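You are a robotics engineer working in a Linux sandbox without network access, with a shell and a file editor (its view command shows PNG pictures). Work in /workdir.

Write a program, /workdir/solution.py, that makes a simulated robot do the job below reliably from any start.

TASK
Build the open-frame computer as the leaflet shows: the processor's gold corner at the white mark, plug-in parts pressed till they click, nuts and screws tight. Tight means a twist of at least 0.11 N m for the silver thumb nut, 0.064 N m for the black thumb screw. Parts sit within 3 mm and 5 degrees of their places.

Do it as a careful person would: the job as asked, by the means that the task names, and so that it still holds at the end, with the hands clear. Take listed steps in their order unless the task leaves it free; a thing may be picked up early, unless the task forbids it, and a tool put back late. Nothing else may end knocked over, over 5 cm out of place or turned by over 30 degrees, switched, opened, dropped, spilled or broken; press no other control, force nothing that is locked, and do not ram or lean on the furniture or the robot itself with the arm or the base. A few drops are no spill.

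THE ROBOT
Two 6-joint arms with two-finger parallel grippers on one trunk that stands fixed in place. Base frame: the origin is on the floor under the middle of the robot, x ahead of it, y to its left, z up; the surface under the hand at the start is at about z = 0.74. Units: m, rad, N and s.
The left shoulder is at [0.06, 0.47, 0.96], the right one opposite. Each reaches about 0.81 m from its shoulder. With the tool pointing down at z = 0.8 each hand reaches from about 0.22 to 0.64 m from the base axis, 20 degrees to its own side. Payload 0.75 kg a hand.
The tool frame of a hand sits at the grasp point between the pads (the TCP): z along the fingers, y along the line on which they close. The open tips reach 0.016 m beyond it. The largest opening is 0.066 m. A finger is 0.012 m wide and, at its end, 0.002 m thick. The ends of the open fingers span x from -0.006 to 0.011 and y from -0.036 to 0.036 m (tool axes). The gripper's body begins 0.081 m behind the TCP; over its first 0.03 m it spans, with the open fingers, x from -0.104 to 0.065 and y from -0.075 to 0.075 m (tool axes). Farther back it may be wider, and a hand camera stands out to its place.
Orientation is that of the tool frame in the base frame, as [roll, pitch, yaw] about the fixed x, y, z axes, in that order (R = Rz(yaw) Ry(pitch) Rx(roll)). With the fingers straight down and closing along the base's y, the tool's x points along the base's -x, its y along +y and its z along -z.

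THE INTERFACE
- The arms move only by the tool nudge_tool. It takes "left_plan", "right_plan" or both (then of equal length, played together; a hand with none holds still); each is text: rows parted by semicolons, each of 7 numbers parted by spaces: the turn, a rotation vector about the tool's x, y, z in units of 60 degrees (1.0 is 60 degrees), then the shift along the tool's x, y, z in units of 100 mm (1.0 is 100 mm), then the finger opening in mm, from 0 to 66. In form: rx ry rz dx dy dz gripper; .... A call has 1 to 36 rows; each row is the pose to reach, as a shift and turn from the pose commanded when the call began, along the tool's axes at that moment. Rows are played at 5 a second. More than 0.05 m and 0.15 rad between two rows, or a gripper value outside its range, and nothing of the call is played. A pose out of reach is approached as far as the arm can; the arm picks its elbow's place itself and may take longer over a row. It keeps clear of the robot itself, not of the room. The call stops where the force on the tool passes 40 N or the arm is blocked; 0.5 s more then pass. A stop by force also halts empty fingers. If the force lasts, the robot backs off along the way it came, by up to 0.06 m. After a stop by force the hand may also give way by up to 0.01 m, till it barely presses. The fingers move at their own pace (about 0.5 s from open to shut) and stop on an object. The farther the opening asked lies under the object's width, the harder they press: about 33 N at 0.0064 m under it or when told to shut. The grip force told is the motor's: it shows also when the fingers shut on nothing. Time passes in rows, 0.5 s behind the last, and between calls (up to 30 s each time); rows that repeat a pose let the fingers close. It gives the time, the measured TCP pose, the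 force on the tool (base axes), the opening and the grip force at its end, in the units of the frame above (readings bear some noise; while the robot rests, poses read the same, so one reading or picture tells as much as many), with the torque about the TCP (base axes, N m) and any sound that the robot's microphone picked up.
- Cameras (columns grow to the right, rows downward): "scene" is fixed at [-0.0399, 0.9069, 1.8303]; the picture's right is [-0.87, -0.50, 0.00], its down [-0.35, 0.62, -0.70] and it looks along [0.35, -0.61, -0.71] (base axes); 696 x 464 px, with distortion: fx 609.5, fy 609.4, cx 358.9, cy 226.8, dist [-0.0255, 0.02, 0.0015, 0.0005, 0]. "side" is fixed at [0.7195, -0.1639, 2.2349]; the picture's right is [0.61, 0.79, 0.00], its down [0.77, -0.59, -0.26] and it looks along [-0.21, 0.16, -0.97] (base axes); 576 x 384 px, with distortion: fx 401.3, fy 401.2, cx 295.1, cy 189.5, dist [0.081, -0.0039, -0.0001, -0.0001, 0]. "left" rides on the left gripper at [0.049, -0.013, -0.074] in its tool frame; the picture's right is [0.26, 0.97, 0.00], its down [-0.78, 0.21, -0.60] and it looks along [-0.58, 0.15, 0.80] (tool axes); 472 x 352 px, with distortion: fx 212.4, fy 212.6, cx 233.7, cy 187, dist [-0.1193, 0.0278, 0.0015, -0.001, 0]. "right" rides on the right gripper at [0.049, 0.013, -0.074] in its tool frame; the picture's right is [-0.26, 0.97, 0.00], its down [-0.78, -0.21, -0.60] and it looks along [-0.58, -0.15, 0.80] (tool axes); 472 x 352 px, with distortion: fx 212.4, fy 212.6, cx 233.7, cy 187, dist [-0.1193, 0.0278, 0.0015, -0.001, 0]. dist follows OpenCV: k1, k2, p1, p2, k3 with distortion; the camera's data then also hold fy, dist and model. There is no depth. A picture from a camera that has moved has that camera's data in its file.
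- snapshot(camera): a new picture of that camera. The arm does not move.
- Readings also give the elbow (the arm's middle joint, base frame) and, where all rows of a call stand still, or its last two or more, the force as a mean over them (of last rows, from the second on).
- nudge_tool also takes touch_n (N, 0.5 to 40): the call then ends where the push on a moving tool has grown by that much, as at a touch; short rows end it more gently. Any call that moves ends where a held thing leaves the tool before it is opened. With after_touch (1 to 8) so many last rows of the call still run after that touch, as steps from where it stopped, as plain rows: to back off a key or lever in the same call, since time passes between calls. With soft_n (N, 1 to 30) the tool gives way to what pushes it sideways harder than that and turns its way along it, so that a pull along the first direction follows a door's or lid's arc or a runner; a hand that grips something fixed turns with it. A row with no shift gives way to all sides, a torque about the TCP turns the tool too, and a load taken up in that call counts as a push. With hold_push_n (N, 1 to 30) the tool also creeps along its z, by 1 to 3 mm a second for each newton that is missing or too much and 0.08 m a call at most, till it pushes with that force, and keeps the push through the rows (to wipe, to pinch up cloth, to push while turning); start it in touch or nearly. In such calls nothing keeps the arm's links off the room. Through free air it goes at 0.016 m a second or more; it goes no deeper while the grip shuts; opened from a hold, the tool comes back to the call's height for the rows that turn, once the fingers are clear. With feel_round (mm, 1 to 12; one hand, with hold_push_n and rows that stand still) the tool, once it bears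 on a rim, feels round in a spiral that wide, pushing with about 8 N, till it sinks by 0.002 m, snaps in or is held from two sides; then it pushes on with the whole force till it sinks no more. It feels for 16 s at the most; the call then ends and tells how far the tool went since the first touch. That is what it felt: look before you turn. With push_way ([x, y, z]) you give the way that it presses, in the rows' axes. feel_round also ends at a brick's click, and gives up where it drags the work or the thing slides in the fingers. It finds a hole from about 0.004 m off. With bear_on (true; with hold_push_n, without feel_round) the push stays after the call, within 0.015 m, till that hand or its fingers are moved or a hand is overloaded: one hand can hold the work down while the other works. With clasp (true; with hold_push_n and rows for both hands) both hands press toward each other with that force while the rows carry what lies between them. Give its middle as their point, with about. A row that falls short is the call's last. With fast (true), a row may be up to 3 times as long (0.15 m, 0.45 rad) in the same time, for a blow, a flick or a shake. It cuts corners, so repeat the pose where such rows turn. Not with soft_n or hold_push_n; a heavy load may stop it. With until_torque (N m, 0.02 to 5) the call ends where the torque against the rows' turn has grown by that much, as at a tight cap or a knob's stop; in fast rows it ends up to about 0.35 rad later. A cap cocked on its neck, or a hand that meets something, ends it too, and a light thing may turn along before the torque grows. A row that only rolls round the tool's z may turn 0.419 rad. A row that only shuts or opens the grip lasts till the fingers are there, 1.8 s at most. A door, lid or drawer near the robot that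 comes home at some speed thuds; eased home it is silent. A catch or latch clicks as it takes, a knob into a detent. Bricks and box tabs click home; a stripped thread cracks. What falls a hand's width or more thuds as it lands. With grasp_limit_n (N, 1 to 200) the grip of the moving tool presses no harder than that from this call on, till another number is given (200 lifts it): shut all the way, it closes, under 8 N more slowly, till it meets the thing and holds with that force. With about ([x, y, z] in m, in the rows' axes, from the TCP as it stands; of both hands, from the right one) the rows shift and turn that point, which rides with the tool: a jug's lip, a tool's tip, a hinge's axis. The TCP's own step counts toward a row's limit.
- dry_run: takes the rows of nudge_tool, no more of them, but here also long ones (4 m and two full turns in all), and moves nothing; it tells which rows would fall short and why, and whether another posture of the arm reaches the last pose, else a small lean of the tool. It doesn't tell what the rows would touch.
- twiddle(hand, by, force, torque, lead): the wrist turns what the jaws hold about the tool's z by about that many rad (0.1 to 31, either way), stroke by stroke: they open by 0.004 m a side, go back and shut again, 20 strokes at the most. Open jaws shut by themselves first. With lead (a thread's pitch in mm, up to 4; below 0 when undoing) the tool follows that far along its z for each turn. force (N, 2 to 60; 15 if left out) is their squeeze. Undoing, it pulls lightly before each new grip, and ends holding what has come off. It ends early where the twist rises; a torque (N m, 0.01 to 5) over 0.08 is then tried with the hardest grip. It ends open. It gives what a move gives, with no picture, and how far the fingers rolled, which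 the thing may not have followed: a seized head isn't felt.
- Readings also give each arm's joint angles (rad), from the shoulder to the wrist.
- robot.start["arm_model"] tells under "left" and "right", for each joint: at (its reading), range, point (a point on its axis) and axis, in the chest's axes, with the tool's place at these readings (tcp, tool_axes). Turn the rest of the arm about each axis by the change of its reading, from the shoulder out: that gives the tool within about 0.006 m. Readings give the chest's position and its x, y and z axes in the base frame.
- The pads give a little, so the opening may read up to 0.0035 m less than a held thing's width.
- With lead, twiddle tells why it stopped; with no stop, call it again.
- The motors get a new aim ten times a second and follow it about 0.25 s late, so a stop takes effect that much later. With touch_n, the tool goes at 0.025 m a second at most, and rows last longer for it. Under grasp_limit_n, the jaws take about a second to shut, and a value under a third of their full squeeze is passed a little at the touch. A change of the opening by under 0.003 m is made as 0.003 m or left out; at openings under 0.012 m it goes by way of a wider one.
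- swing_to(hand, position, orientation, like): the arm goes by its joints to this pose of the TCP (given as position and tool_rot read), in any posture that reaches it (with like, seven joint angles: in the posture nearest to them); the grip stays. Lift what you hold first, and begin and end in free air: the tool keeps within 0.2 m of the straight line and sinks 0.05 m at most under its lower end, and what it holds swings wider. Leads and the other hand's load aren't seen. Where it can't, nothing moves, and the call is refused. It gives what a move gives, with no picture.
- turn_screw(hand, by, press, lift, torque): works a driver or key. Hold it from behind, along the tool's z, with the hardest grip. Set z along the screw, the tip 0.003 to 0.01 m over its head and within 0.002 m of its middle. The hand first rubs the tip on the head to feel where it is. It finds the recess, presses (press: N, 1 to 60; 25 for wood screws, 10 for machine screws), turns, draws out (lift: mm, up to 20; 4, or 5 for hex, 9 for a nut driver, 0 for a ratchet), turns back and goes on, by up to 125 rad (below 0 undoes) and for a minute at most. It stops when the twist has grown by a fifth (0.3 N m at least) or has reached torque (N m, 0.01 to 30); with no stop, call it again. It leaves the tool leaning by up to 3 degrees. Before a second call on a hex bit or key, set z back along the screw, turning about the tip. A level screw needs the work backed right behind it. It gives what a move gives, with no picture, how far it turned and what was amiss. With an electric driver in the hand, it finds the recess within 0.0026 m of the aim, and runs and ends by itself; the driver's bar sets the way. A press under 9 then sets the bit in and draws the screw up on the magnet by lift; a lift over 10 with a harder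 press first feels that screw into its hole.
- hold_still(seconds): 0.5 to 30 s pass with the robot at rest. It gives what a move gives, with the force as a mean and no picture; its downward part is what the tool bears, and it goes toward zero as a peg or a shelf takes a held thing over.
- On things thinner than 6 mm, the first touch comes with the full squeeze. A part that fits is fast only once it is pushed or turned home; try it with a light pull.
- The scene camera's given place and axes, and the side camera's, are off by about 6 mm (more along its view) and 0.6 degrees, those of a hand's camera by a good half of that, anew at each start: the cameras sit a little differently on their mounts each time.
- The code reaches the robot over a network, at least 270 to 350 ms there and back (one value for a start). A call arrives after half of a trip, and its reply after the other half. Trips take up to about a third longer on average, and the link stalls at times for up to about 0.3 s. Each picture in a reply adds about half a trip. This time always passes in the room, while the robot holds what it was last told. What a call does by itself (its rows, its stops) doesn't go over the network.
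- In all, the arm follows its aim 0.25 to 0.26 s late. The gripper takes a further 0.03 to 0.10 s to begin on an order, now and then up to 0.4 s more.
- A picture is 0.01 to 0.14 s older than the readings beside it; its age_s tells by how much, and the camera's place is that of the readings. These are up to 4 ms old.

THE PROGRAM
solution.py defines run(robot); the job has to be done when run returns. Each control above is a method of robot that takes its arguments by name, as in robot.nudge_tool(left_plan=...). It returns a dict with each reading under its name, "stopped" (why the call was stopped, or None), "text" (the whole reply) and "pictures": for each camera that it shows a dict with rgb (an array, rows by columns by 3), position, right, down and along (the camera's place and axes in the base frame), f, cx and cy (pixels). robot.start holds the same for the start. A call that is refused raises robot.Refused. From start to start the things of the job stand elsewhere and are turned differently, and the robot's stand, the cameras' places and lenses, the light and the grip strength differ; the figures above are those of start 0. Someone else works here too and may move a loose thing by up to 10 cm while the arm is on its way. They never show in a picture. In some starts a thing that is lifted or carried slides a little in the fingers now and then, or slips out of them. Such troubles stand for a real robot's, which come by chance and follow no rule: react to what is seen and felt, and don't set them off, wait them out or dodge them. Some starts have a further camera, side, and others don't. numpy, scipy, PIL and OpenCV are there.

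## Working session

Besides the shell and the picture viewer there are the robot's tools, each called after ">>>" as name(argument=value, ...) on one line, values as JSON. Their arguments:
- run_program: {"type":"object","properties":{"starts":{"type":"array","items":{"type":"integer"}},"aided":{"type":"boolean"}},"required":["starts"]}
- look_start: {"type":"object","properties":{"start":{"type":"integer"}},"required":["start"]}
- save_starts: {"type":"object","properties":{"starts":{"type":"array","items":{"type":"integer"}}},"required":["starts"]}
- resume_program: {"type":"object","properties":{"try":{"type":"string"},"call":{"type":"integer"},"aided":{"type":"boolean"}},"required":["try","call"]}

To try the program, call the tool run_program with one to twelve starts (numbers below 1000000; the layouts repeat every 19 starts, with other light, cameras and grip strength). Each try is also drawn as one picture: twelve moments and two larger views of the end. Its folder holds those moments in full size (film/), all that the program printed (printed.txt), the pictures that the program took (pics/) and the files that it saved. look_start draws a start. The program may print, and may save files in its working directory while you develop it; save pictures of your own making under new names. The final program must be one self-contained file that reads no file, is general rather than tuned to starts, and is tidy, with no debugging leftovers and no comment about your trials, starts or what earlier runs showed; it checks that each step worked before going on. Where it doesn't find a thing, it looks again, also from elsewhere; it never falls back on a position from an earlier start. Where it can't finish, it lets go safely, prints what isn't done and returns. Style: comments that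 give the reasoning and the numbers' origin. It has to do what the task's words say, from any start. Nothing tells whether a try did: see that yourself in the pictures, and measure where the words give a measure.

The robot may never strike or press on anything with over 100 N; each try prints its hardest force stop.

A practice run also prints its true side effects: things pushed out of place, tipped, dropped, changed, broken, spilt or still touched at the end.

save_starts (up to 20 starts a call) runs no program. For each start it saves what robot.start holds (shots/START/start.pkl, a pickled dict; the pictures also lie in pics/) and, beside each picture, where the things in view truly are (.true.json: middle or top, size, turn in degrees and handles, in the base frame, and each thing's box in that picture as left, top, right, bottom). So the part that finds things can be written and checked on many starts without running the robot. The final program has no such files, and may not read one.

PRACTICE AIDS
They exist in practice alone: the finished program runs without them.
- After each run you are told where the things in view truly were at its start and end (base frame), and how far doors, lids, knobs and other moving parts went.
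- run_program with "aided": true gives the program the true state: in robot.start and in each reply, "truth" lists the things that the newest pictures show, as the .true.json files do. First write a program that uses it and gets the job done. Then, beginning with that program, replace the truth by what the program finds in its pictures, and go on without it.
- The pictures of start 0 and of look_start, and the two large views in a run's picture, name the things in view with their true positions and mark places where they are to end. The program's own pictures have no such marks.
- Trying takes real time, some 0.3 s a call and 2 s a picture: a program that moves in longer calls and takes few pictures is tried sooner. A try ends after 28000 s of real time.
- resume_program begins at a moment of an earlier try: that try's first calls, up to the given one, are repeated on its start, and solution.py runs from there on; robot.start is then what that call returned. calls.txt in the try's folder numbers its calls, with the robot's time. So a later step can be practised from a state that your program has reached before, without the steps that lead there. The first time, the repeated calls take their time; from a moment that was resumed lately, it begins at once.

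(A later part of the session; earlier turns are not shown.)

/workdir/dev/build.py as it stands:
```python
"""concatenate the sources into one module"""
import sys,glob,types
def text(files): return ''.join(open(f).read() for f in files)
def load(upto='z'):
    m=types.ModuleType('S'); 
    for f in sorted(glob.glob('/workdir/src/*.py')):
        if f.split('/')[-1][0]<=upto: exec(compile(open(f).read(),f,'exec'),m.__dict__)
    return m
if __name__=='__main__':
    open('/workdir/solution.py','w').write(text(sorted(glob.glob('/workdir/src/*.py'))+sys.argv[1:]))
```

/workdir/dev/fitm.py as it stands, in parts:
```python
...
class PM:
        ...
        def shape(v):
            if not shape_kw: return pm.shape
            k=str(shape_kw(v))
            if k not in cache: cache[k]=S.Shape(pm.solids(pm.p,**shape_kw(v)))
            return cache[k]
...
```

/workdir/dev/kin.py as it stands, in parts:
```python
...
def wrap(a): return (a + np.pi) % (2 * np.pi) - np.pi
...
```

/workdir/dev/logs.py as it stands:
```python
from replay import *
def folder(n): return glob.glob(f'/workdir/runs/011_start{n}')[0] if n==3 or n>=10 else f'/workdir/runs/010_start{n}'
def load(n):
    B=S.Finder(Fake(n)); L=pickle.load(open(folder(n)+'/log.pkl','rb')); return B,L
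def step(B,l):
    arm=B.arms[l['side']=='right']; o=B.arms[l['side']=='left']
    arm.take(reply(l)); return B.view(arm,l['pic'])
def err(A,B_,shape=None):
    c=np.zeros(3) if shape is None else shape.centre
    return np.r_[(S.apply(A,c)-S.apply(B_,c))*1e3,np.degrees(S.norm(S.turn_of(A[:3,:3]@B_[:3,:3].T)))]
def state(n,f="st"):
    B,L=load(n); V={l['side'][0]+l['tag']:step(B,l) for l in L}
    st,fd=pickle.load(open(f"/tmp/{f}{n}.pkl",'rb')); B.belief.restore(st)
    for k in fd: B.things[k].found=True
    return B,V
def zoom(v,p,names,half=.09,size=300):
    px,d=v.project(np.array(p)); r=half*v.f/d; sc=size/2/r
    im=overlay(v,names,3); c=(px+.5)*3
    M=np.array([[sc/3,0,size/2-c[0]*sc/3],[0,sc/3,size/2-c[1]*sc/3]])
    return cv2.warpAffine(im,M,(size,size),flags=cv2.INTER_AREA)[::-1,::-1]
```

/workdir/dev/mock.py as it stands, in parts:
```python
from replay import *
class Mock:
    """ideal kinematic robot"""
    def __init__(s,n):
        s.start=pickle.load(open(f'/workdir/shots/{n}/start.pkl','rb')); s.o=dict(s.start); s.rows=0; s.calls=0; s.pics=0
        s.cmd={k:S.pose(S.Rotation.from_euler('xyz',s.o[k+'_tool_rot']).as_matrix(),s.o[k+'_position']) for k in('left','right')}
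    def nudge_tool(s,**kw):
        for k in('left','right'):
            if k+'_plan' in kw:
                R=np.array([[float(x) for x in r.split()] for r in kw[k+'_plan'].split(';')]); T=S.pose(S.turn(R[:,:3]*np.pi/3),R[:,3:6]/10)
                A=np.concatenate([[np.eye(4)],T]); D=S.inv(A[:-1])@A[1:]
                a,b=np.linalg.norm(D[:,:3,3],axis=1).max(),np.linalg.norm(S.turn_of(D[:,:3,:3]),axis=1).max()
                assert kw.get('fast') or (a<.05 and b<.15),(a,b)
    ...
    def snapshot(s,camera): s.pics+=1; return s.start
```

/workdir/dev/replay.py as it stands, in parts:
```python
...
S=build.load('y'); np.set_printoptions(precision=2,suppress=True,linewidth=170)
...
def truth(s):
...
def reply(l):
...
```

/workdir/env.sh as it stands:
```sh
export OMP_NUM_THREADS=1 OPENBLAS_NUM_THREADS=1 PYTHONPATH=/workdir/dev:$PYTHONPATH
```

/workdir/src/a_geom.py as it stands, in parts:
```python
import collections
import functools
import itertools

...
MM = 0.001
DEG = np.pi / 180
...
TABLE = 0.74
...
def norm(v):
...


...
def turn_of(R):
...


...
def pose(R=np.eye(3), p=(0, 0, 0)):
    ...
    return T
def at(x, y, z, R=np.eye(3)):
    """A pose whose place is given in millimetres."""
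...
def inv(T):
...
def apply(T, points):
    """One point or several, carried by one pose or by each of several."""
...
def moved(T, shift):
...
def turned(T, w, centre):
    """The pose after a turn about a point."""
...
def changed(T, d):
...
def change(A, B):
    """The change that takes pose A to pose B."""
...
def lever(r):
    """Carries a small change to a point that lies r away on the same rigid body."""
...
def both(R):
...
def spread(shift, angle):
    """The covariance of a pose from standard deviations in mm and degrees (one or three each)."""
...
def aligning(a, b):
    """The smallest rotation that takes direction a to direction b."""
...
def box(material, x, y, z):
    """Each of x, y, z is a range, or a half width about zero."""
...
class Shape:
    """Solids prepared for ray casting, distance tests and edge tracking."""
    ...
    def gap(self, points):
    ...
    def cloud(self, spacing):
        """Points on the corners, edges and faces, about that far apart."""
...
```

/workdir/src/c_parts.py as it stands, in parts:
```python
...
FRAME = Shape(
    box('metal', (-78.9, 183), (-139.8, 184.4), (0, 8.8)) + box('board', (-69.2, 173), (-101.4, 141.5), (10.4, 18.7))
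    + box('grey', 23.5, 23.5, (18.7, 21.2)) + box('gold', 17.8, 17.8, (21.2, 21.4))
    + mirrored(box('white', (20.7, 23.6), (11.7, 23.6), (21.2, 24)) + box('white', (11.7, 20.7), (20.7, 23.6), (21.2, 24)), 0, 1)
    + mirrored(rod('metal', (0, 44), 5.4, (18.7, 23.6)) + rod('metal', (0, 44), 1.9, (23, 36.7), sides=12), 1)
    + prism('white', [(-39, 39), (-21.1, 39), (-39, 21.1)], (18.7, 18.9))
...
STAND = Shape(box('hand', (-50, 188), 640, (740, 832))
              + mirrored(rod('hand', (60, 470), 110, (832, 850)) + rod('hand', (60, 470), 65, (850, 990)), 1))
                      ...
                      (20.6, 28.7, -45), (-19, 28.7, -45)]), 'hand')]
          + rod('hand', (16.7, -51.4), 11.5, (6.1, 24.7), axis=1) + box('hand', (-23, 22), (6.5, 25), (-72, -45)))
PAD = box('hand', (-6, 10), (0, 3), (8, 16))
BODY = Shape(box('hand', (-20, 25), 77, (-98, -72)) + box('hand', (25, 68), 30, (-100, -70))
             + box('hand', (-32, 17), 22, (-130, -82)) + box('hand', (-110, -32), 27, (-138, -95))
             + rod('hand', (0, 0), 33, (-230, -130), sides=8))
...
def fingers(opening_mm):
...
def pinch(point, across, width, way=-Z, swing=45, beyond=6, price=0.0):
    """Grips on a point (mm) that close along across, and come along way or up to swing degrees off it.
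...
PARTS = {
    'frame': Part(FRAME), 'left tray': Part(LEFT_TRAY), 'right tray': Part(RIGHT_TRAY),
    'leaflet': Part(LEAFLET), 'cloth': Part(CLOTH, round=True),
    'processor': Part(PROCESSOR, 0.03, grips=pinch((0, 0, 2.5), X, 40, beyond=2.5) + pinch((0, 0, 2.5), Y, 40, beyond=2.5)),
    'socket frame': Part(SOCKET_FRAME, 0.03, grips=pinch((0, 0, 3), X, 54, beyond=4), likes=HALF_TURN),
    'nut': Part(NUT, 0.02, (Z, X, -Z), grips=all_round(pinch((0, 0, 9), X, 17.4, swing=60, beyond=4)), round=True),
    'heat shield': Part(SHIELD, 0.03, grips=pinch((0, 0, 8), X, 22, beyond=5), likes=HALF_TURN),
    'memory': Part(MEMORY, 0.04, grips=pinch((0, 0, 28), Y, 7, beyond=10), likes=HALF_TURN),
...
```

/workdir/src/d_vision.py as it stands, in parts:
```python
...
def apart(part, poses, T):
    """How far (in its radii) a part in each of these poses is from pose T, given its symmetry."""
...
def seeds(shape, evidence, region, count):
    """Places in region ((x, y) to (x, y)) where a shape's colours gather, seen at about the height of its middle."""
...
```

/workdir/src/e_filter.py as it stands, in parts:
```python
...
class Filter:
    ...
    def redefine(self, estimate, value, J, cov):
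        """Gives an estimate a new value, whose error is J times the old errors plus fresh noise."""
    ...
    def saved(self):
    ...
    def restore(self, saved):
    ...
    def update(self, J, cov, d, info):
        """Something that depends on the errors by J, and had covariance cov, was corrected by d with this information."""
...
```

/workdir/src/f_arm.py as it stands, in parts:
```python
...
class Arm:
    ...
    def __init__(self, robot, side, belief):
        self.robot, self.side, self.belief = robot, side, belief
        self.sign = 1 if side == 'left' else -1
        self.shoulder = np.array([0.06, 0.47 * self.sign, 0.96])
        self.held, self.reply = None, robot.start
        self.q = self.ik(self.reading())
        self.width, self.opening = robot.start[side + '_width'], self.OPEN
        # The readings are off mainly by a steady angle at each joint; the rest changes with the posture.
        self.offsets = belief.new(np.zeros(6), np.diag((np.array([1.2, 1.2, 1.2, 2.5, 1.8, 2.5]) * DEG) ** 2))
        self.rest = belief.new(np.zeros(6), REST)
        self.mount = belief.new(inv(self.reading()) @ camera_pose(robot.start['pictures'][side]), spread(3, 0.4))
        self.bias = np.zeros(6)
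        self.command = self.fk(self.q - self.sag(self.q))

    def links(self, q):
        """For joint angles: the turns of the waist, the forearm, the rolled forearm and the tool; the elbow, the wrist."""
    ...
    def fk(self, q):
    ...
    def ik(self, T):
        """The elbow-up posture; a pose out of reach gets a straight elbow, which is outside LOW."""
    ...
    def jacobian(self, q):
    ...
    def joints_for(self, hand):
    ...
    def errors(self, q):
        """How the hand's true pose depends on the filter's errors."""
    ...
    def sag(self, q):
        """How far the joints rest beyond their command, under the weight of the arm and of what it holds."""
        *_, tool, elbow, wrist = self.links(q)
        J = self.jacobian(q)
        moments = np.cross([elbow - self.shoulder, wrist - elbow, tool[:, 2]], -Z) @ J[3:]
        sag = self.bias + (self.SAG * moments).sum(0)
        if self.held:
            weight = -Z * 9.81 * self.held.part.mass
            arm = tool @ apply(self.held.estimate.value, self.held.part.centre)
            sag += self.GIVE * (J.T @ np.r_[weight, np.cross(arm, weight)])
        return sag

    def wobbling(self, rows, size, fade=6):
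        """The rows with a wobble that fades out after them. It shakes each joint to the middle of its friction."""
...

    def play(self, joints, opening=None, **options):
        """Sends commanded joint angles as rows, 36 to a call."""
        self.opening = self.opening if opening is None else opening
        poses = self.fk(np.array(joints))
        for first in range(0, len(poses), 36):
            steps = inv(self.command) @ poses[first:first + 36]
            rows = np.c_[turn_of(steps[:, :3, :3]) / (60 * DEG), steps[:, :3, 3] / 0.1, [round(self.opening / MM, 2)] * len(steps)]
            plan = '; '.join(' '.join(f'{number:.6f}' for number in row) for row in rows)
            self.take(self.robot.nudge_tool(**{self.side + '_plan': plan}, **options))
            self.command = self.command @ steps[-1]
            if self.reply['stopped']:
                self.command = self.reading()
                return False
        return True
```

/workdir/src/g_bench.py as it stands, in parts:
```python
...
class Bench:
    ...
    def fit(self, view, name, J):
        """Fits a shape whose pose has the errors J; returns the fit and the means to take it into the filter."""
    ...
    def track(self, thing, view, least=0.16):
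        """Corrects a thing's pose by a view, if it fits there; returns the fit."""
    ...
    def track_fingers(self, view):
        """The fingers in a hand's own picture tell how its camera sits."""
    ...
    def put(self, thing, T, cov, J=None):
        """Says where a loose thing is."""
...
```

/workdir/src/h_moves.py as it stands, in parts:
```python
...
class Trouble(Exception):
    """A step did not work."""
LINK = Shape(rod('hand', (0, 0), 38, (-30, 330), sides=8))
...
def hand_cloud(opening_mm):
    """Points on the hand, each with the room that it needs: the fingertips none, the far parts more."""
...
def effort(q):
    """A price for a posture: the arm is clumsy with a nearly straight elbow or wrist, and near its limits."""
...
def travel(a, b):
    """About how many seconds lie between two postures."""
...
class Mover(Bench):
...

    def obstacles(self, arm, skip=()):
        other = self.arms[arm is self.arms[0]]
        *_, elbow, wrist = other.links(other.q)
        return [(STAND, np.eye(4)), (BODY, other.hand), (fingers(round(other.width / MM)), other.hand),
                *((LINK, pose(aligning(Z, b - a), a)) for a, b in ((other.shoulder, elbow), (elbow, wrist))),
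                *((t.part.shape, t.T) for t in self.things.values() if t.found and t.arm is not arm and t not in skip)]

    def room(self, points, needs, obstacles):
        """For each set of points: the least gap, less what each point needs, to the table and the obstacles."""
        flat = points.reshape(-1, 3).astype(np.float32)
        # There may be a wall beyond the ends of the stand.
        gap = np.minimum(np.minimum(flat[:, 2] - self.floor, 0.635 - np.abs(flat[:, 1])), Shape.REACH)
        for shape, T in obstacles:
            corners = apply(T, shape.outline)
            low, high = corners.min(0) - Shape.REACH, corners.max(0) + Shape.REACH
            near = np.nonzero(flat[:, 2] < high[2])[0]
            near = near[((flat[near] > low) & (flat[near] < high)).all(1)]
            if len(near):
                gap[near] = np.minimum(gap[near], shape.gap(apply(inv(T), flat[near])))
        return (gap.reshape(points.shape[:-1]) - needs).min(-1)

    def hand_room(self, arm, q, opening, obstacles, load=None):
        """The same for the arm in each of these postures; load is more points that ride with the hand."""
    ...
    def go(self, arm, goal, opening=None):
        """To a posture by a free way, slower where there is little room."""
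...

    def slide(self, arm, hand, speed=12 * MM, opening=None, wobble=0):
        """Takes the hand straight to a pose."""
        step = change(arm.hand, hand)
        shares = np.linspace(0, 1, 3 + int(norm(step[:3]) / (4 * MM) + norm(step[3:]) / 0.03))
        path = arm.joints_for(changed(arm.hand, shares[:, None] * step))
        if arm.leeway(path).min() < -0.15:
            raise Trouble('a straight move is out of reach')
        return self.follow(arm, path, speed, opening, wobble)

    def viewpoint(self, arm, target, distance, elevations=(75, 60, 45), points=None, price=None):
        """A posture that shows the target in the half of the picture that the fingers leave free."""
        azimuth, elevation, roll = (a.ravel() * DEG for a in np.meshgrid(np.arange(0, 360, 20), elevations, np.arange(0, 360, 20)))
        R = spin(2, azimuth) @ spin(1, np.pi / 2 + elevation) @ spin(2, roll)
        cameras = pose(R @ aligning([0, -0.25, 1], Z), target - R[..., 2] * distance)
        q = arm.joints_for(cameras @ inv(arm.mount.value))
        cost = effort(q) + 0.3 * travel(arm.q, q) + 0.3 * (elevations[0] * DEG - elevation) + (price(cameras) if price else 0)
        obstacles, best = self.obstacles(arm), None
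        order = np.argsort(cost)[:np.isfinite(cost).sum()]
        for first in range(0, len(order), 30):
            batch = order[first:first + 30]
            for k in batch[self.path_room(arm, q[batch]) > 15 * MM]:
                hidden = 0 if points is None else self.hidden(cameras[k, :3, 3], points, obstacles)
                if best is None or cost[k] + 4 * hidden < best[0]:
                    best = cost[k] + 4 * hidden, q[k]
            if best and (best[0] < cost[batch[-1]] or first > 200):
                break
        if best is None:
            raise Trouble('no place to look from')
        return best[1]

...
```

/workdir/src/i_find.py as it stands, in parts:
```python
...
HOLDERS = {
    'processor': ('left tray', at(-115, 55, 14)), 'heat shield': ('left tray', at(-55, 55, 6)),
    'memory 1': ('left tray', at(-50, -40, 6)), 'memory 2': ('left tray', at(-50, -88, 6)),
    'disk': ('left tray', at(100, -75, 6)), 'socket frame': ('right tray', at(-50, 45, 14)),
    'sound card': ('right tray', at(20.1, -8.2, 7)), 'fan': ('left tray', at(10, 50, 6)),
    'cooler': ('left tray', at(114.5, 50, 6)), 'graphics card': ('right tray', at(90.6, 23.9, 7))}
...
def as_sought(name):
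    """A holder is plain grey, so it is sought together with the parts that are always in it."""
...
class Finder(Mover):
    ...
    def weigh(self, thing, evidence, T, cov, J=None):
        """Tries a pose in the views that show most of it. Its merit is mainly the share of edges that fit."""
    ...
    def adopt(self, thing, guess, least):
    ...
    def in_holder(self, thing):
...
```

```bash
cd /workdir; . ./env.sh; cat >> src/i_find.py <<'E'

    def glance(self, arm, *things):
        """A picture from where the hand is. The fixed things in it tell where that is; then the named things are fitted."""
        view = self.view(arm)
        for name in ('frame', 'left tray', 'right tray'):
            if self.things[name].found:
                self.track(self.things[name], view, 0.3)
        view.fits = [self.track(thing, view) for thing in things]
        return view

    def look(self, target, distance, elevations=(75, 60, 45), points=None, earlier=(), arms=None):
        """Looks at a place with the hand that is better placed, and from another side than in the earlier views."""
        def price(cameras):
            ways = -cameras[:, :3, 2]
            return sum(2.5 * np.exp((ways @ -view.T[:3, 2] - 1) / 0.12) for view in earlier)

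        for arm in arms or sorted(self.arms, key=lambda arm: norm(arm.shoulder - target)):
            if not arm.held:
                with contextlib.suppress(Trouble):
                    self.clear_for(arm, target)
                    self.go(arm, self.viewpoint(arm, target, distance, elevations, points, price), arm.OPEN)
                    return self.glance(arm)
        raise Trouble('no place to look from')

    def seek(self, thing, region, views=()):
        """Finds a loose thing: from afar, then from near by and from other sides until one pose clearly wins."""
        thing.found, views, part = False, list(views), thing.part
        distance = np.clip(0.115 + 1.5 * part.shape.radius, 0, 0.27)
        low, high = np.array(region)
        spots = (low + (high - low) * share for share in itertools.cycle([(0.5, 0.5), (0.3, 0.8), (0.7, 0.2), (0.3, 0.2), (0.7, 0.8)]))
        for attempt in range(11):
            guesses, near = [], []
            if views:
                evidence = self.evidence(views[-4:])
                guesses = self.guesses(thing, evidence, seeds(part.shape, evidence, region, 3 if part.shape.radius > 0.03 else 5))
            if guesses:
                best = guesses[0]
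                middle = apply(best.T, part.shape.centre)
                near = [view for view in views if hasattr(view, 'aim') and norm(view.aim - middle) < 0.02 + part.shape.radius / 2]
                rival = max((g.merit for g in guesses if apart(part, g.T, best.T) > 0.45), default=0)
                self.note('seek', thing.name, attempt, best.merit, rival, len(near), middle, best.T[2, :3])
                if near and best.merit - rival > (0.12, 0.06, 0)[min(len(near), 3) - 1] and self.adopt(thing, best, self.GOOD - 0.02 * len(near)):
                    return
            if guesses and best.merit > 0.2 and len(near) < 3:
                # While the hand goes there, the guess stands in as an obstacle.
                self.put(thing, best.T, spread(5, 5))
                points = apply(best.T, part.cloud[::7])
                views.append(self.look(middle, distance, points=points[points[:, 2] > middle[2]], earlier=near, skip=thing))
                views[-1].aim, thing.found = middle, False
            else:
                views.append(self.look(np.r_[next(spots), TABLE], 0.27, (80, 65), earlier=views[-2:]))
        raise Trouble(f'the {thing.kind} was not found')

    def find_fixed(self, name, region, views, least):
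        thing = self.things[name]
        for attempt in range(4):
            evidence = self.evidence(views[-4:])
            guesses = self.guesses(thing, evidence, seeds(as_sought(name).shape, evidence, region, 2), 5)
            if guesses and self.adopt(thing, guesses[0], least):
                return
            views.append(self.look(np.r_[np.mean(region, 0), TABLE], 0.36, (70, 55), earlier=views[-2:]))
        raise Trouble(f'the {name} was not found')

    def survey(self):
        """Looks over the bench from above the tallest thing, and finds everything on it."""
        views = {arm: [self.view(arm, self.robot.start['pictures'][arm.side])] for arm in self.arms}
        for arm in self.arms:
            self.track_fingers(views[arm][0])
            views[arm].append(self.look(np.array([0.41, 0.06 * arm.sign, TABLE]), 0.36, (70, 60), arms=[arm]))
            self.track_fingers(views[arm][1])
            if arm.side == 'left':
                self.find_fixed('frame', ((0.25, -0.25), (0.6, 0.25)), views[arm], 0.5)
            middle = apply(self.things['frame'].T, FRAME.centre)[:2]
            for shift, distance, elevations in (((0, 0.31), 0.36, (80, 70)), ((0.17, 0.33), 0.34, (65, 55))):
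                views[arm].append(self.look(np.r_[middle + shift * np.array([1, arm.sign]), TABLE], distance, elevations, arms=[arm]))
            beside = middle + [0, 0.31 * arm.sign]
            self.find_fixed(arm.side + ' tray', (beside - 0.12, beside + 0.12), views[arm], 0.42)
            evidence = self.evidence(views[arm][1:])
            for name, (holder, _) in HOLDERS.items():
                if holder == arm.side + ' tray':
                    self.adopt(self.things[name], self.weigh(self.things[name], evidence, *self.in_holder(self.things[name])), 0.22)
        left, right = self.arms
        for name, region, arm, least in (('leaflet', ((0.6, -0.5), (0.9, 0.1)), right, 0.8), ('cloth', ((0.6, -0.1), (0.95, 0.5)), left, 0.2)):
            with contextlib.suppress(Trouble):
                self.find_fixed(name, region, views[arm][:], least)
        for thing in sorted(self.things.values(), key=lambda thing: -thing.part.shape.radius):
            if thing.part.loose and not thing.found:
                if thing.part.shape.radius < 0.03:
                    self.floor = TABLE
                arm = self.arms[HOLDERS.get(thing.name, ['right'])[0].startswith('right')]
                self.seek(thing, self.home_region(thing), views[arm])
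        self.floor = TABLE

    def home_region(self, thing):
        """Round the holder that a part belongs to, as far as it may have tumbled."""
        holder, local = HOLDERS.get(thing.name, ('right tray', at(-120, 0, 0)))
        place = (self.things[holder].T @ local)[:2, 3]
        reach = (0.2, 0.2) if thing.name in HOLDERS else (0.13, 0.22)
        return np.maximum(place - reach, (0.17, -0.6)), np.minimum(place + reach, (0.8, 0.6))
E
python3 - <<'E'
s=open('src/i_find.py').read()
s=s.replace("points=None, earlier=(), arms=None):","points=None, earlier=(), arms=None, skip=None):")
s=s.replace("self.viewpoint(arm, target, distance, elevations, points, price)","self.viewpoint(arm, target, distance, elevations, points, price, skip)")
open('src/i_find.py','w').write(s)
s=open('src/a_geom.py').read().replace("import functools\n","import contextlib\nimport functools\n",1)
open('src/a_geom.py','w').write(s)
s=open('src/f_arm.py').read()
s=s.replace("        self.bias = np.zeros(6)\n","").replace("sag = self.bias + (self.SAG","sag = (self.SAG")
s=s.replace("    def play(self, joints","""    def resync(self, share=1.0):
        \"\"\"After a wobble in free air the joints rest at their command plus the sag, which tells what the command is.\"\"\"
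        self.command = changed(self.command, share * change(self.command, self.fk(self.q - self.sag(self.q))))

    def play(self, joints""")
open('src/f_arm.py','w').write(s)
s=open('src/h_moves.py').read()
s=s.replace("points=None, price=None):","points=None, price=None, skip=None):").replace("obstacles, best = self.obstacles(arm), None","obstacles, best = self.obstacles(arm, [skip]), None")
s=s.replace("    def slide(self, arm","""    def park(self, arm):
        \"\"\"Folds an arm up over its own end of the bench.\"\"\"
        goal = np.array([0.0, -0.55, 1.9, 0.0, 1.5, 0.0])
        if travel(arm.q, goal) > 0.1:
            self.go(arm, goal)

    def clear_for(self, arm, *places):
        \"\"\"Takes the other arm away if it is near these places.\"\"\"
        other = self.arms[arm is self.arms[0]]
        if not other.held and min(norm((other.hand[:3, 3] - place)[:2]) for place in places) < 0.33:
            self.park(other)

    def note(self, *words):
        pass

    def slide(self, arm""")
open('src/h_moves.py','w').write(s)
E
cat > src/j_hand.py <<'E'


# ----------------------------------------------------------------------------------------------
# Taking a part and setting it down.
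# ----------------------------------------------------------------------------------------------

Leg = collections.namedtuple('Leg', 'cost arm grip width opening goal')


def backed(hand, distance):
    return hand @ pose(p=-Z * distance)


class Handler(Finder):
    BACK = 45 * MM  # a hand comes and leaves along its fingers by this much

    def grip_costs(self, arm, part, T):
        """For a part at poses T (n): the hand's poses and a price for each grip (n x grips), by reach alone."""
        hands = T[:, None] @ part.grips
        cost = sum(effort(arm.joints_for(h)) for h in (hands, backed(hands, self.BACK), moved(hands, Z * 45 * MM))) / 3
        return hands, cost + 2 * np.maximum(hands[..., 2, 2] + 0.5, 0)

    def grip_room(self, arm, hand, width, obstacles, margins):
        """The widest of some openings that fits at a grip, and the room that it leaves."""
        q = arm.joints_for(np.array([backed(hand, d) for d in (0, 8 * MM, 20 * MM, self.BACK)]))
        rooms = [(self.hand_room(arm, q, opening, obstacles).min(), opening)
                 for opening in np.minimum(width + 2 * MM * np.array(margins), arm.OPEN)]
        return max(rooms, key=lambda r: min(r[0], 3 * MM) + 0.1 * r[1])

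    def legs(self, thing, start, goals, arms, count=1):
        """The cheapest ways to take a thing at one pose and let go of it at one of some others."""
        part, options, found = thing.part, [], []
        for arm in arms:
            hands, take = self.grip_costs(arm, part, start[None])
            ends, give = self.grip_costs(arm, part, goals)
            cost = take + give + part.prices
            options += [(cost[g, k], arm, k, g, hands[0, k], ends[g, k]) for g, k in zip(*np.nonzero(np.isfinite(cost)))]

        @functools.cache
        def obstacles(arm):
            return self.obstacles(arm, [thing], other=False)

        takes = {}
        for cost, arm, k, g, hand, end in sorted(options, key=lambda o: o[0])[:1500]:
            if len(found) >= count and found[count - 1].cost < cost:
                break
            if (arm, k) not in takes:
                takes[arm, k] = self.grip_room(arm, hand, part.widths[k], obstacles(arm) + [(part.shape, start)], (10, 7, 5))
            room, opening = takes[arm, k]
            if room > -0.5 * MM:
                rooms = np.array([room, self.grip_room(arm, end, part.widths[k], obstacles(arm), (4,))[0]])
                if rooms[1] > -MM:
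                    found.append(Leg(cost + np.exp(-rooms / (2 * MM)).sum(), arm, part.grips[k], part.widths[k], opening, goals[g]))
                    found.sort(key=lambda leg: leg.cost)
        return found[:count]

    def settle(self, arm, wanted, things, tolerance, tries=4):
        """Brings the hand to the pose wanted(), which gets better known with each look at these things."""
        for _ in range(tries):
            self.slide(arm, wanted(), wobble=1.6)
            arm.resync(0.7)
            view = self.glance(arm, *things)
            off = change(arm.hand, wanted())
            self.note('settle', off[:3] / MM, off[3:] / DEG, [(fit.quality, fit.weight) for fit in view.fits])
            if norm(off[:3] * [1, 1, 0.5]) + 0.03 * norm(off[3:]) < tolerance:
                break
        return view

    def fingers_to(self, arm, opening, rows=2):
        arm.play([arm.ik(arm.command)] * rows, opening)

    def pick(self, thing, leg):
        arm = leg.arm
        self.clear_for(arm, thing.T[:3, 3], leg.goal[:3, 3])
        self.go(arm, arm.joints_for(backed(thing.T @ leg.grip, self.BACK)), arm.OPEN)
        view = self.glance(arm, thing)
        self.note('before', view.fits[0].quality)
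        if view.fits[0].quality < 0.16:
            raise Trouble(f'the {thing.kind} is not where it was')
        arm.opening = leg.opening
        depth = 16 * MM - apply(inv(leg.grip), thing.part.cloud)[:, 2].clip(-0.01).min()
        self.settle(arm, lambda: backed(thing.T @ leg.grip, depth + 4 * MM), [thing], 1.5 * MM, 2)
        self.settle(arm, lambda: thing.T @ leg.grip, [thing], 1.2 * MM, 2)
        self.fingers_to(arm, max(leg.width - 9 * MM, 0), 4)
        self.note('shut', arm.width, leg.width)
        if not -4.5 * MM < arm.width - leg.width < 2.5 * MM:
            raise Trouble(f'the fingers missed the {thing.kind}')
        self.attach(thing, arm, leg.grip)
        self.slide(arm, moved(arm.hand, Z * self.lift(thing)), 10 * MM)
        self.note('lifted', arm.width, self.glance(arm, thing).fits[0].quality, change(inv(leg.grip), thing.estimate.value) / np.repeat([MM, DEG], 3))

    def lift(self, thing):
        """How far a thing has to rise to be free of what is round it."""
        heights = np.arange(20, 65, 5) * MM
        points = apply(moved(thing.T, heights[:, None] * Z), thing.part.cloud)
        rooms = self.room(points, 0, self.obstacles(thing.arm or self.arms[0], [thing], other=False))
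        return heights[np.argmax(np.minimum(rooms, 12 * MM))]

    def attach(self, thing, arm, grip):
        """From here on the thing rides with the hand. Shutting has turned its faces to the pads and centred it."""
        hand, T = arm.hand, thing.T
        J = both(hand[:3, :3].T) @ (thing.J - lever(T[:3, 3] - hand[:3, 3]) @ arm.errors(arm.q))
        local = inv(hand) @ T
        face = (local @ grip)[:3, 1]
        local = turned(local, turn_of(aligning(face, Y)), np.zeros(3))
        local = moved(local, -Y * (local @ grip)[1, 3])
        about = lever(local[:3, 3])
        keep = about @ np.diag([1, 0, 1, 0, 1, 0]) @ np.linalg.inv(about)
        self.belief.redefine(thing.estimate, local, keep @ J, about @ spread(np.array([1, 0.4, 1]), np.array([1.2, 3, 1.2])) @ about.T)
        thing.arm, arm.held = arm, thing

    def detach(self, arm):
        thing = arm.held
        self.put(thing, thing.T, spread(1.5, 2), thing.J)
        thing.arm = arm.held = None

    def hand_for(self, arm, T):
        """The hand's pose that puts what it holds at T."""
        return T @ inv(arm.held.estimate.value)

    def push(self, arm, hand, forces, point, wobble=1.2):
        """Aims at a pose and leans beyond it, so that the soft joints give these forces (one a row) through a point."""
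        q = arm.joints_for(hand)
        forces = np.array(forces, float)
        wrenches = np.c_[forces, np.cross(point - hand[:3, 3], forces)]
        rows = q - arm.sag(q) + wrenches @ arm.jacobian(q) * arm.GIVE
        return arm.play(arm.wobbling(rows, wobble, 3) if wobble else rows)
E
python3 - <<'E'
s=open('/workdir/src/h_moves.py').read()
old=s[s.index("    def obstacles(self"):s.index("    def room(self")]
new='''    def obstacles(self, arm, skip=(), other=True):
        found = [(STAND, np.eye(4))] + [(t.part.shape, t.T) for t in self.things.values() if t.found and t.arm is not arm and t not in skip]
        if other:
            other = self.arms[arm is self.arms[0]]
            *_, elbow, wrist = other.links(other.q)
            found += [(BODY, other.hand), (fingers(round(other.width / MM)), other.hand),
                      *((LINK, pose(aligning(Z, b - a), a)) for a, b in ((other.shoulder, elbow), (elbow, wrist)))]
        return found

'''
open('/workdir/src/h_moves.py','w').write(s.replace(old,new))
E
cat > dev/wrap.py <<'E'


# ---- development wrapper ----
import pickle, os, time, traceback, glob, json
START = int(os.getcwd().split('start')[-1].split('_')[0]) if 'start' in os.getcwd() else -1
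def fmt(w):
    if isinstance(w, (float, np.floating)): return '%.3g' % w
    if isinstance(w, (list, tuple, np.ndarray)): return '[' + ' '.join(fmt(x) if not isinstance(x, (float, np.floating)) else '%g' % round(float(x), 3 if np.abs(np.array(w, float)).max() < 1 else 1) for x in w) + ']'
    return str(w)
class Tap:
    def __init__(s, robot):
        s.robot, s.start, s.n, s.t = robot, robot.start, 0, robot.start['t']
        s.log = open('log.txt', 'w'); s.calls = open('calls.pkl', 'wb'); s.Refused = getattr(robot, 'Refused', Exception); s.truth = {}
    def __getattr__(s, name):
        def call(**kw):
            r = getattr(s.robot, name)(**kw); s.n += 1; s.t = r.get('t') or s.t; s.last = r
            for t in r.get('truth') or []:
                if isinstance(t, dict): s.truth.setdefault(t['name'], []).append((s.t, t))
            extra = [l for l in r.get('text', '').split('\n') if l and not l.startswith(('t:', 'left', 'right', 'chest'))]
            if name != 'snapshot' and (extra or r.get('stopped')): s.say('  *', name, r.get('stopped'), ' / '.join(extra)[:400])
            pickle.dump((s.n, name, kw, {k: v for k, v in r.items() if k != 'pictures'}), s.calls); s.calls.flush()
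            return r
        return call
    def say(s, *w): s.log.write('%d %.0f ' % (s.n, s.t) + ' '.join(fmt(x) for x in w) + '\n'); s.log.flush()
def snapshot_state(B):
    return dict(belief=B.belief.saved(), floor=B.floor, things={k: (t.found, t.arm and t.arm.side, {a: b for a, b in vars(t).items() if a not in ('estimate', 'arm', 'found')}) for k, t in B.things.items()},
                arms=[{a: b for a, b in vars(arm).items() if isinstance(b, (np.ndarray, float, int))} for arm in B.arms])
def restore_state(B, st):
    B.belief.restore(st['belief']); B.floor = st['floor']
    for arm, d in zip(B.arms, st['arms']): vars(arm).update(d); arm.held = None
    for k, (f, side, d) in st['things'].items():
        t = B.things[k]; vars(t).update(d); t.found = f; t.arm = side and B.arms[side == 'right']
        if t.arm: t.arm.held = t
def make(cls, robot):
    tap = Tap(robot); resumed = robot.start['t'] > 0; os.makedirs('/workdir/states', exist_ok=True)
    if resumed: tap.start = pickle.load(open(f'/workdir/shots/{START % 19}/start.pkl', 'rb'))
    class Dev(cls):
        def note(s, *w): tap.say(*w)
        def view(s, arm, picture=None):
            picture = picture or s.robot.snapshot(camera=arm.side)['pictures'][arm.side]
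            pickle.dump(dict(n=tap.n, side=arm.side, pic=picture, state=snapshot_state(s)), views); views.flush()
            return super().view(arm, picture)
        def mark(s, label):
            s.fingers_to(s.arms[0], s.arms[0].opening, 1)
            pickle.dump((label, snapshot_state(s)), open(f'/workdir/states/{START}_{tap.t:.1f}.pkl', 'wb')); tap.say('MARK', label)
    views = open('views.pkl', 'wb'); B = Dev(tap); B.label = None; B.tap = tap
    if resumed:
        f = min(glob.glob(f'/workdir/states/{START}_*.pkl'), key=lambda f: abs(float(f.split('_')[-1][:-4]) - robot.start['t']))
        B.label, st = pickle.load(open(f, 'rb')); restore_state(B, st); tap.say('resumed', f, B.label)
        for arm in B.arms: arm.reply = robot.start
    return B
E
cat > dev/x2.py <<'E'
SEATS = {'processor': (at(0, 0, 21.2), 2.8), 'socket frame': (at(0, 0, 23.8), 13), 'heat shield': (at(53, 0, 21.3), 3.4), 'memory 1': (at(5, 92.2, 19), 6), 'memory 2': (at(5, 118.2, 19), 6),
         'sound card': (at(153, -39.8, 18.6), 7.2), 'disk': (at(115, 166.1, 9), 20.4)}
def install(B, name, force):
    th = B.things[name]; fr = B.things['frame']; seat, entry = SEATS[name]
    goals = fr.T @ seat @ th.part.likes
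    leg, = B.legs(th, th.T, goals, B.arms); arm = leg.arm; local = inv(fr.T) @ leg.goal
    B.note('LEG', name, arm.side, leg.cost, leg.opening, (th.T @ leg.grip)[:3, 2], (th.T @ leg.grip)[:3, 0])
    B.pick(th, leg)
    want = lambda h: B.hand_for(arm, moved(fr.T @ local, Z * h * MM))
    def rel(tag): B.note(tag, change(fr.T @ local, th.T) / np.repeat([MM, DEG], 3), arm.reply[arm.side + '_contact_force'], arm.width * 1e3)
    B.go(arm, arm.joints_for(want(entry + 25))); B.glance(arm, th); rel('over')
    B.settle(arm, lambda: want(entry + 4), [th], 0.7 * MM); rel('hover')
    B.slide(arm, want(0), 3 * MM, wobble=1.2); rel('down')
    last = 0
    for f in force:
        B.push(arm, want(0), np.linspace(last, f, 4)[1:, None] * -Z, th.T[:3, 3]); rel('push %d' % f); last = f
    B.glance(arm, th); rel('seen')
    B.push(arm, arm.hand, np.linspace(last, 0, 4)[1:, None] * -Z, th.T[:3, 3]); rel('relaxed')
    B.fingers_to(arm, min(leg.width + 10 * MM, arm.OPEN)); B.detach(arm)
    B.slide(arm, backed(arm.hand, B.BACK)); v = B.glance(arm, th); rel('after %.2f' % v.fits[0].quality)
def run(robot):
    B = make(Handler, robot)
    try:
        if not B.label: B.survey(); B.mark('surveyed')
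        for name, force in (('processor', [3, 6]), ('socket frame', [3, 6]), ('heat shield', [4, 10, 16, 22]), ('memory 1', [4, 10, 16, 22, 28]), ('sound card', [4, 10, 16, 22, 28]), ('disk', [4, 10, 16, 22, 28])):
            install(B, name, force); B.mark(name)
    except Exception: B.note(traceback.format_exc()); print(traceback.format_exc()[-300:])
E
cat > /tmp/m1.py <<'E'
from logs import *
from mock import Mock
import os; os.chdir('/tmp')
exec(open('/workdir/dev/wrap.py').read()+open('/workdir/dev/x2.py').read(),S.__dict__)
for n in (0,1,14,17):
    B0,V=state(n,'su'); M=Mock(n); B=S.Handler(M); B.belief.restore(B0.belief.saved()); B.floor=.74
    for k in B.things: B.things[k].found=B0.things[k].found
    for name,(seat,e) in S.SEATS.items():
        t=time.time(); th=B.things[name]; L=B.legs(th,th.T,B.things['frame'].T@seat@th.part.likes,B.arms)
        for leg in L: print(n,name,leg.arm.side,round(leg.cost,2),round(leg.opening,3),(th.T@leg.grip)[:3,2],(leg.goal@leg.grip)[:3,2],(th.T@leg.grip)[:3,0],B.lift(th),round(time.time()-t,1))
        if not L: print(n,name,'none')
    for a in B.arms: B.park(a); print(a.hand[:3,3])
E
python3 /tmp/m1.py
```

```text
0 processor left 2.4 0.06 [-0.    0.01 -1.  ] [ 0.  0. -1.] [-1.   -0.02  0.  ] 0.02 0.4
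0 socket frame right 1.09 0.064 [-0.   -0.13 -0.99] [-0.    0.13 -0.99] [-0.02  0.99 -0.13] 0.02 0.3
0 heat shield none
0 memory 1 left 0.6 0.027 [-0.13  0.   -0.99] [-0.13 -0.   -0.99] [-0.99 -0.02  0.13] 0.025 0.2
0 memory 2 left 0.5 0.027 [-0.13  0.01 -0.99] [-0.13 -0.   -0.99] [-0.99 -0.02  0.13] 0.025 0.0
0 sound card right 1.23 0.035 [-0.    0.38 -0.92] [-0.01  0.38 -0.92] [-0.02  0.92  0.38] 0.04 0.2
0 disk left 0.45 0.027 [-0.    0.02 -1.  ] [ 0.  0. -1.] [-1.   -0.03  0.  ] 0.035 0.0
[0.3  0.47 1.12]
[ 0.31 -0.47  1.13]
1 processor left 3.94 0.06 [ 0.02 -0.38 -0.93] [ 0.   -0.38 -0.92] [-0.04  0.93 -0.38] 0.02 0.2
1 socket frame right 0.94 0.066 [ 0.01  0.   -1.  ] [ 0.  0. -1.] [-0.08 -1.   -0.01] 0.055 0.2
1 heat shield none
1 memory 1 left 1.0 0.027 [-0.13  0.01 -0.99] [ 0.13  0.   -0.99] [-0.99 -0.04  0.13] 0.025 0.2
1 memory 2 left 0.77 0.027 [-0.13 -0.   -0.99] [ 0.13  0.   -0.99] [-0.99 -0.04  0.13] 0.025 0.0
1 sound card right 0.63 0.035 [ 0.01  0.13 -0.99] [ 0.    0.13 -0.99] [-0.08 -0.99 -0.13] 0.04 0.1
1 disk left 0.99 0.027 [ 0.26  0.02 -0.97] [ 0.26  0.   -0.97] [-0.97 -0.04 -0.26] 0.035 0.0
[0.31 0.46 1.13]
[ 0.31 -0.47  1.12]
14 processor left 1.8 0.06 [-0.    0.02 -1.  ] [ 0.  0. -1.] [-0.99  0.14  0.01] 0.02 0.3
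14 socket frame right 1.68 0.064 [-0.03 -0.26 -0.96] [ 0.    0.26 -0.97] [ 0.01 -0.96  0.26] 0.02 0.2
14 heat shield none
14 memory 1 left 0.49 0.027 [-0.14  0.   -0.99] [-0.13  0.   -0.99] [-0.98  0.15  0.14] 0.025 0.1
14 memory 2 left 0.45 0.027 [-0.13  0.   -0.99] [-0.13  0.   -0.99] [-0.98  0.15  0.13] 0.025 0.0
14 sound card right 1.94 0.035 [ 0.01  0.49 -0.87] [ 0.    0.5  -0.87] [0.01 0.87 0.49] 0.04 0.2
14 disk left 0.36 0.027 [-0.01 -0.02 -1.  ] [ 0.  0. -1.] [-0.99  0.14  0.01] 0.035 0.0
[0.31 0.47 1.13]
[ 0.31 -0.48  1.12]
17 processor left 1.96 0.06 [-0.13 -0.   -0.99] [-0.13  0.   -0.99] [-0.98 -0.12  0.13] 0.02 0.3
17 socket frame right 1.34 0.066 [-0.   -0.13 -0.99] [ 0.    0.13 -0.99] [-0.    0.99 -0.13] 0.02 0.2
17 heat shield none
17 memory 1 left 0.5 0.027 [-0.13 -0.   -0.99] [-0.13  0.   -0.99] [-0.98 -0.12  0.13] 0.025 0.2
17 memory 2 left 0.44 0.027 [-0.13 -0.01 -0.99] [-0.13  0.   -0.99] [-0.98 -0.12  0.13] 0.025 0.0
17 sound card right 1.27 0.035 [-0.    0.37 -0.93] [ 0.    0.38 -0.92] [0.01 0.93 0.37] 0.04 0.2
17 disk left 0.28 0.027 [-0.01 -0.01 -1.  ] [ 0.  0. -1.] [-0.99 -0.13  0.01] 0.035 0.0
[0.31 0.48 1.13]
[ 0.31 -0.47  1.13]
```

```bash
cd /workdir; . ./env.sh; cat > /tmp/m2.py <<'E'
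from logs import *
from mock import Mock
B0,V=state(0,'su'); M=Mock(0); B=S.Handler(M); B.belief.restore(B0.belief.saved()); B.floor=.74
for k in B.things: B.things[k].found=B0.things[k].found
th=B.things['heat shield']; arm=B.arms[0]
print(S.change(B.things['left tray'].T@S.HOLDERS['heat shield'][1],th.T)*1e3)
for k in (12,13):
    for T in (th.T,B.things['frame'].T@S.at(53,0,21.3)):
        h=T@th.part.grips[k]; pts,needs=S.hand_cloud(36); P=S.apply(h,pts)
        for sh,To in B.obstacles(arm,[th],False)+[(th.part.shape,T)]:
            g=sh.gap(S.apply(S.inv(To),P))-needs
            if g.min()<.003: print(k,[n for n,p in S.PARTS.items() if p.shape is sh],g.min()*1e3,pts[g.argmin()]*1e3)
        print(S.effort(arm.joints_for(h)),B.hand_room(arm,arm.joints_for(h[None]),.036,[]))
E
python3 /tmp/m2.py
```

```text
[-0.79 -0.1   0.5  -7.75  9.13  2.8 ]
12 ['fan'] -6.21576973207295 [-20.    56.82 -72.  ]
0.9095201533607291 [0.01]
1.874537782640857 [0.02]
13 ['fan'] -6.303772730454803 [ 25.   -73.26 -72.  ]
0.9317513314109116 [0.01]
1.8578360768762814 [0.02]
```

```bash
cd /workdir; . ./env.sh; python3 - <<'E'
s=open('src/c_parts.py').read()
s=s.replace("box('hand', (-23, 22), (6.5, 25), (-72, -45)))","box('hand', (-23, 22), (6.5, 25), (-81, -45)))")
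s=s.replace("BODY = Shape(box('hand', (-20, 25), 77, (-98, -72))","BODY = Shape(box('hand', (-20, 25), 76, (-104, -80))")
s=s.replace("pinch((0, 0, 8), X, 22, beyond=5)","pinch((0, 0, 8), X, 22, beyond=4)")
open('src/c_parts.py','w').write(s)
E
python3 /tmp/m1.py | grep shield; python3 dev/build.py dev/wrap.py dev/x2.py
```

```text
0 heat shield left 2.84 0.042 [-0.   -0.27 -0.96] [ 0.01 -0.26 -0.97] [ 0.03 -0.96  0.27] 0.02 0.4
1 heat shield left 4.44 0.042 [ 0.03 -0.71 -0.7 ] [ 0.   -0.71 -0.71] [-0.04  0.7  -0.71] 0.02 0.2
14 heat shield left 1.76 0.036 [-0.01 -0.   -1.  ] [ 0.  0. -1.] [-0.14 -0.99  0.01] 0.02 0.4
17 heat shield left 1.72 0.036 [-0.01 -0.01 -1.  ] [ 0.  0. -1.] [-0.13  0.99 -0.01] 0.02 0.2
```

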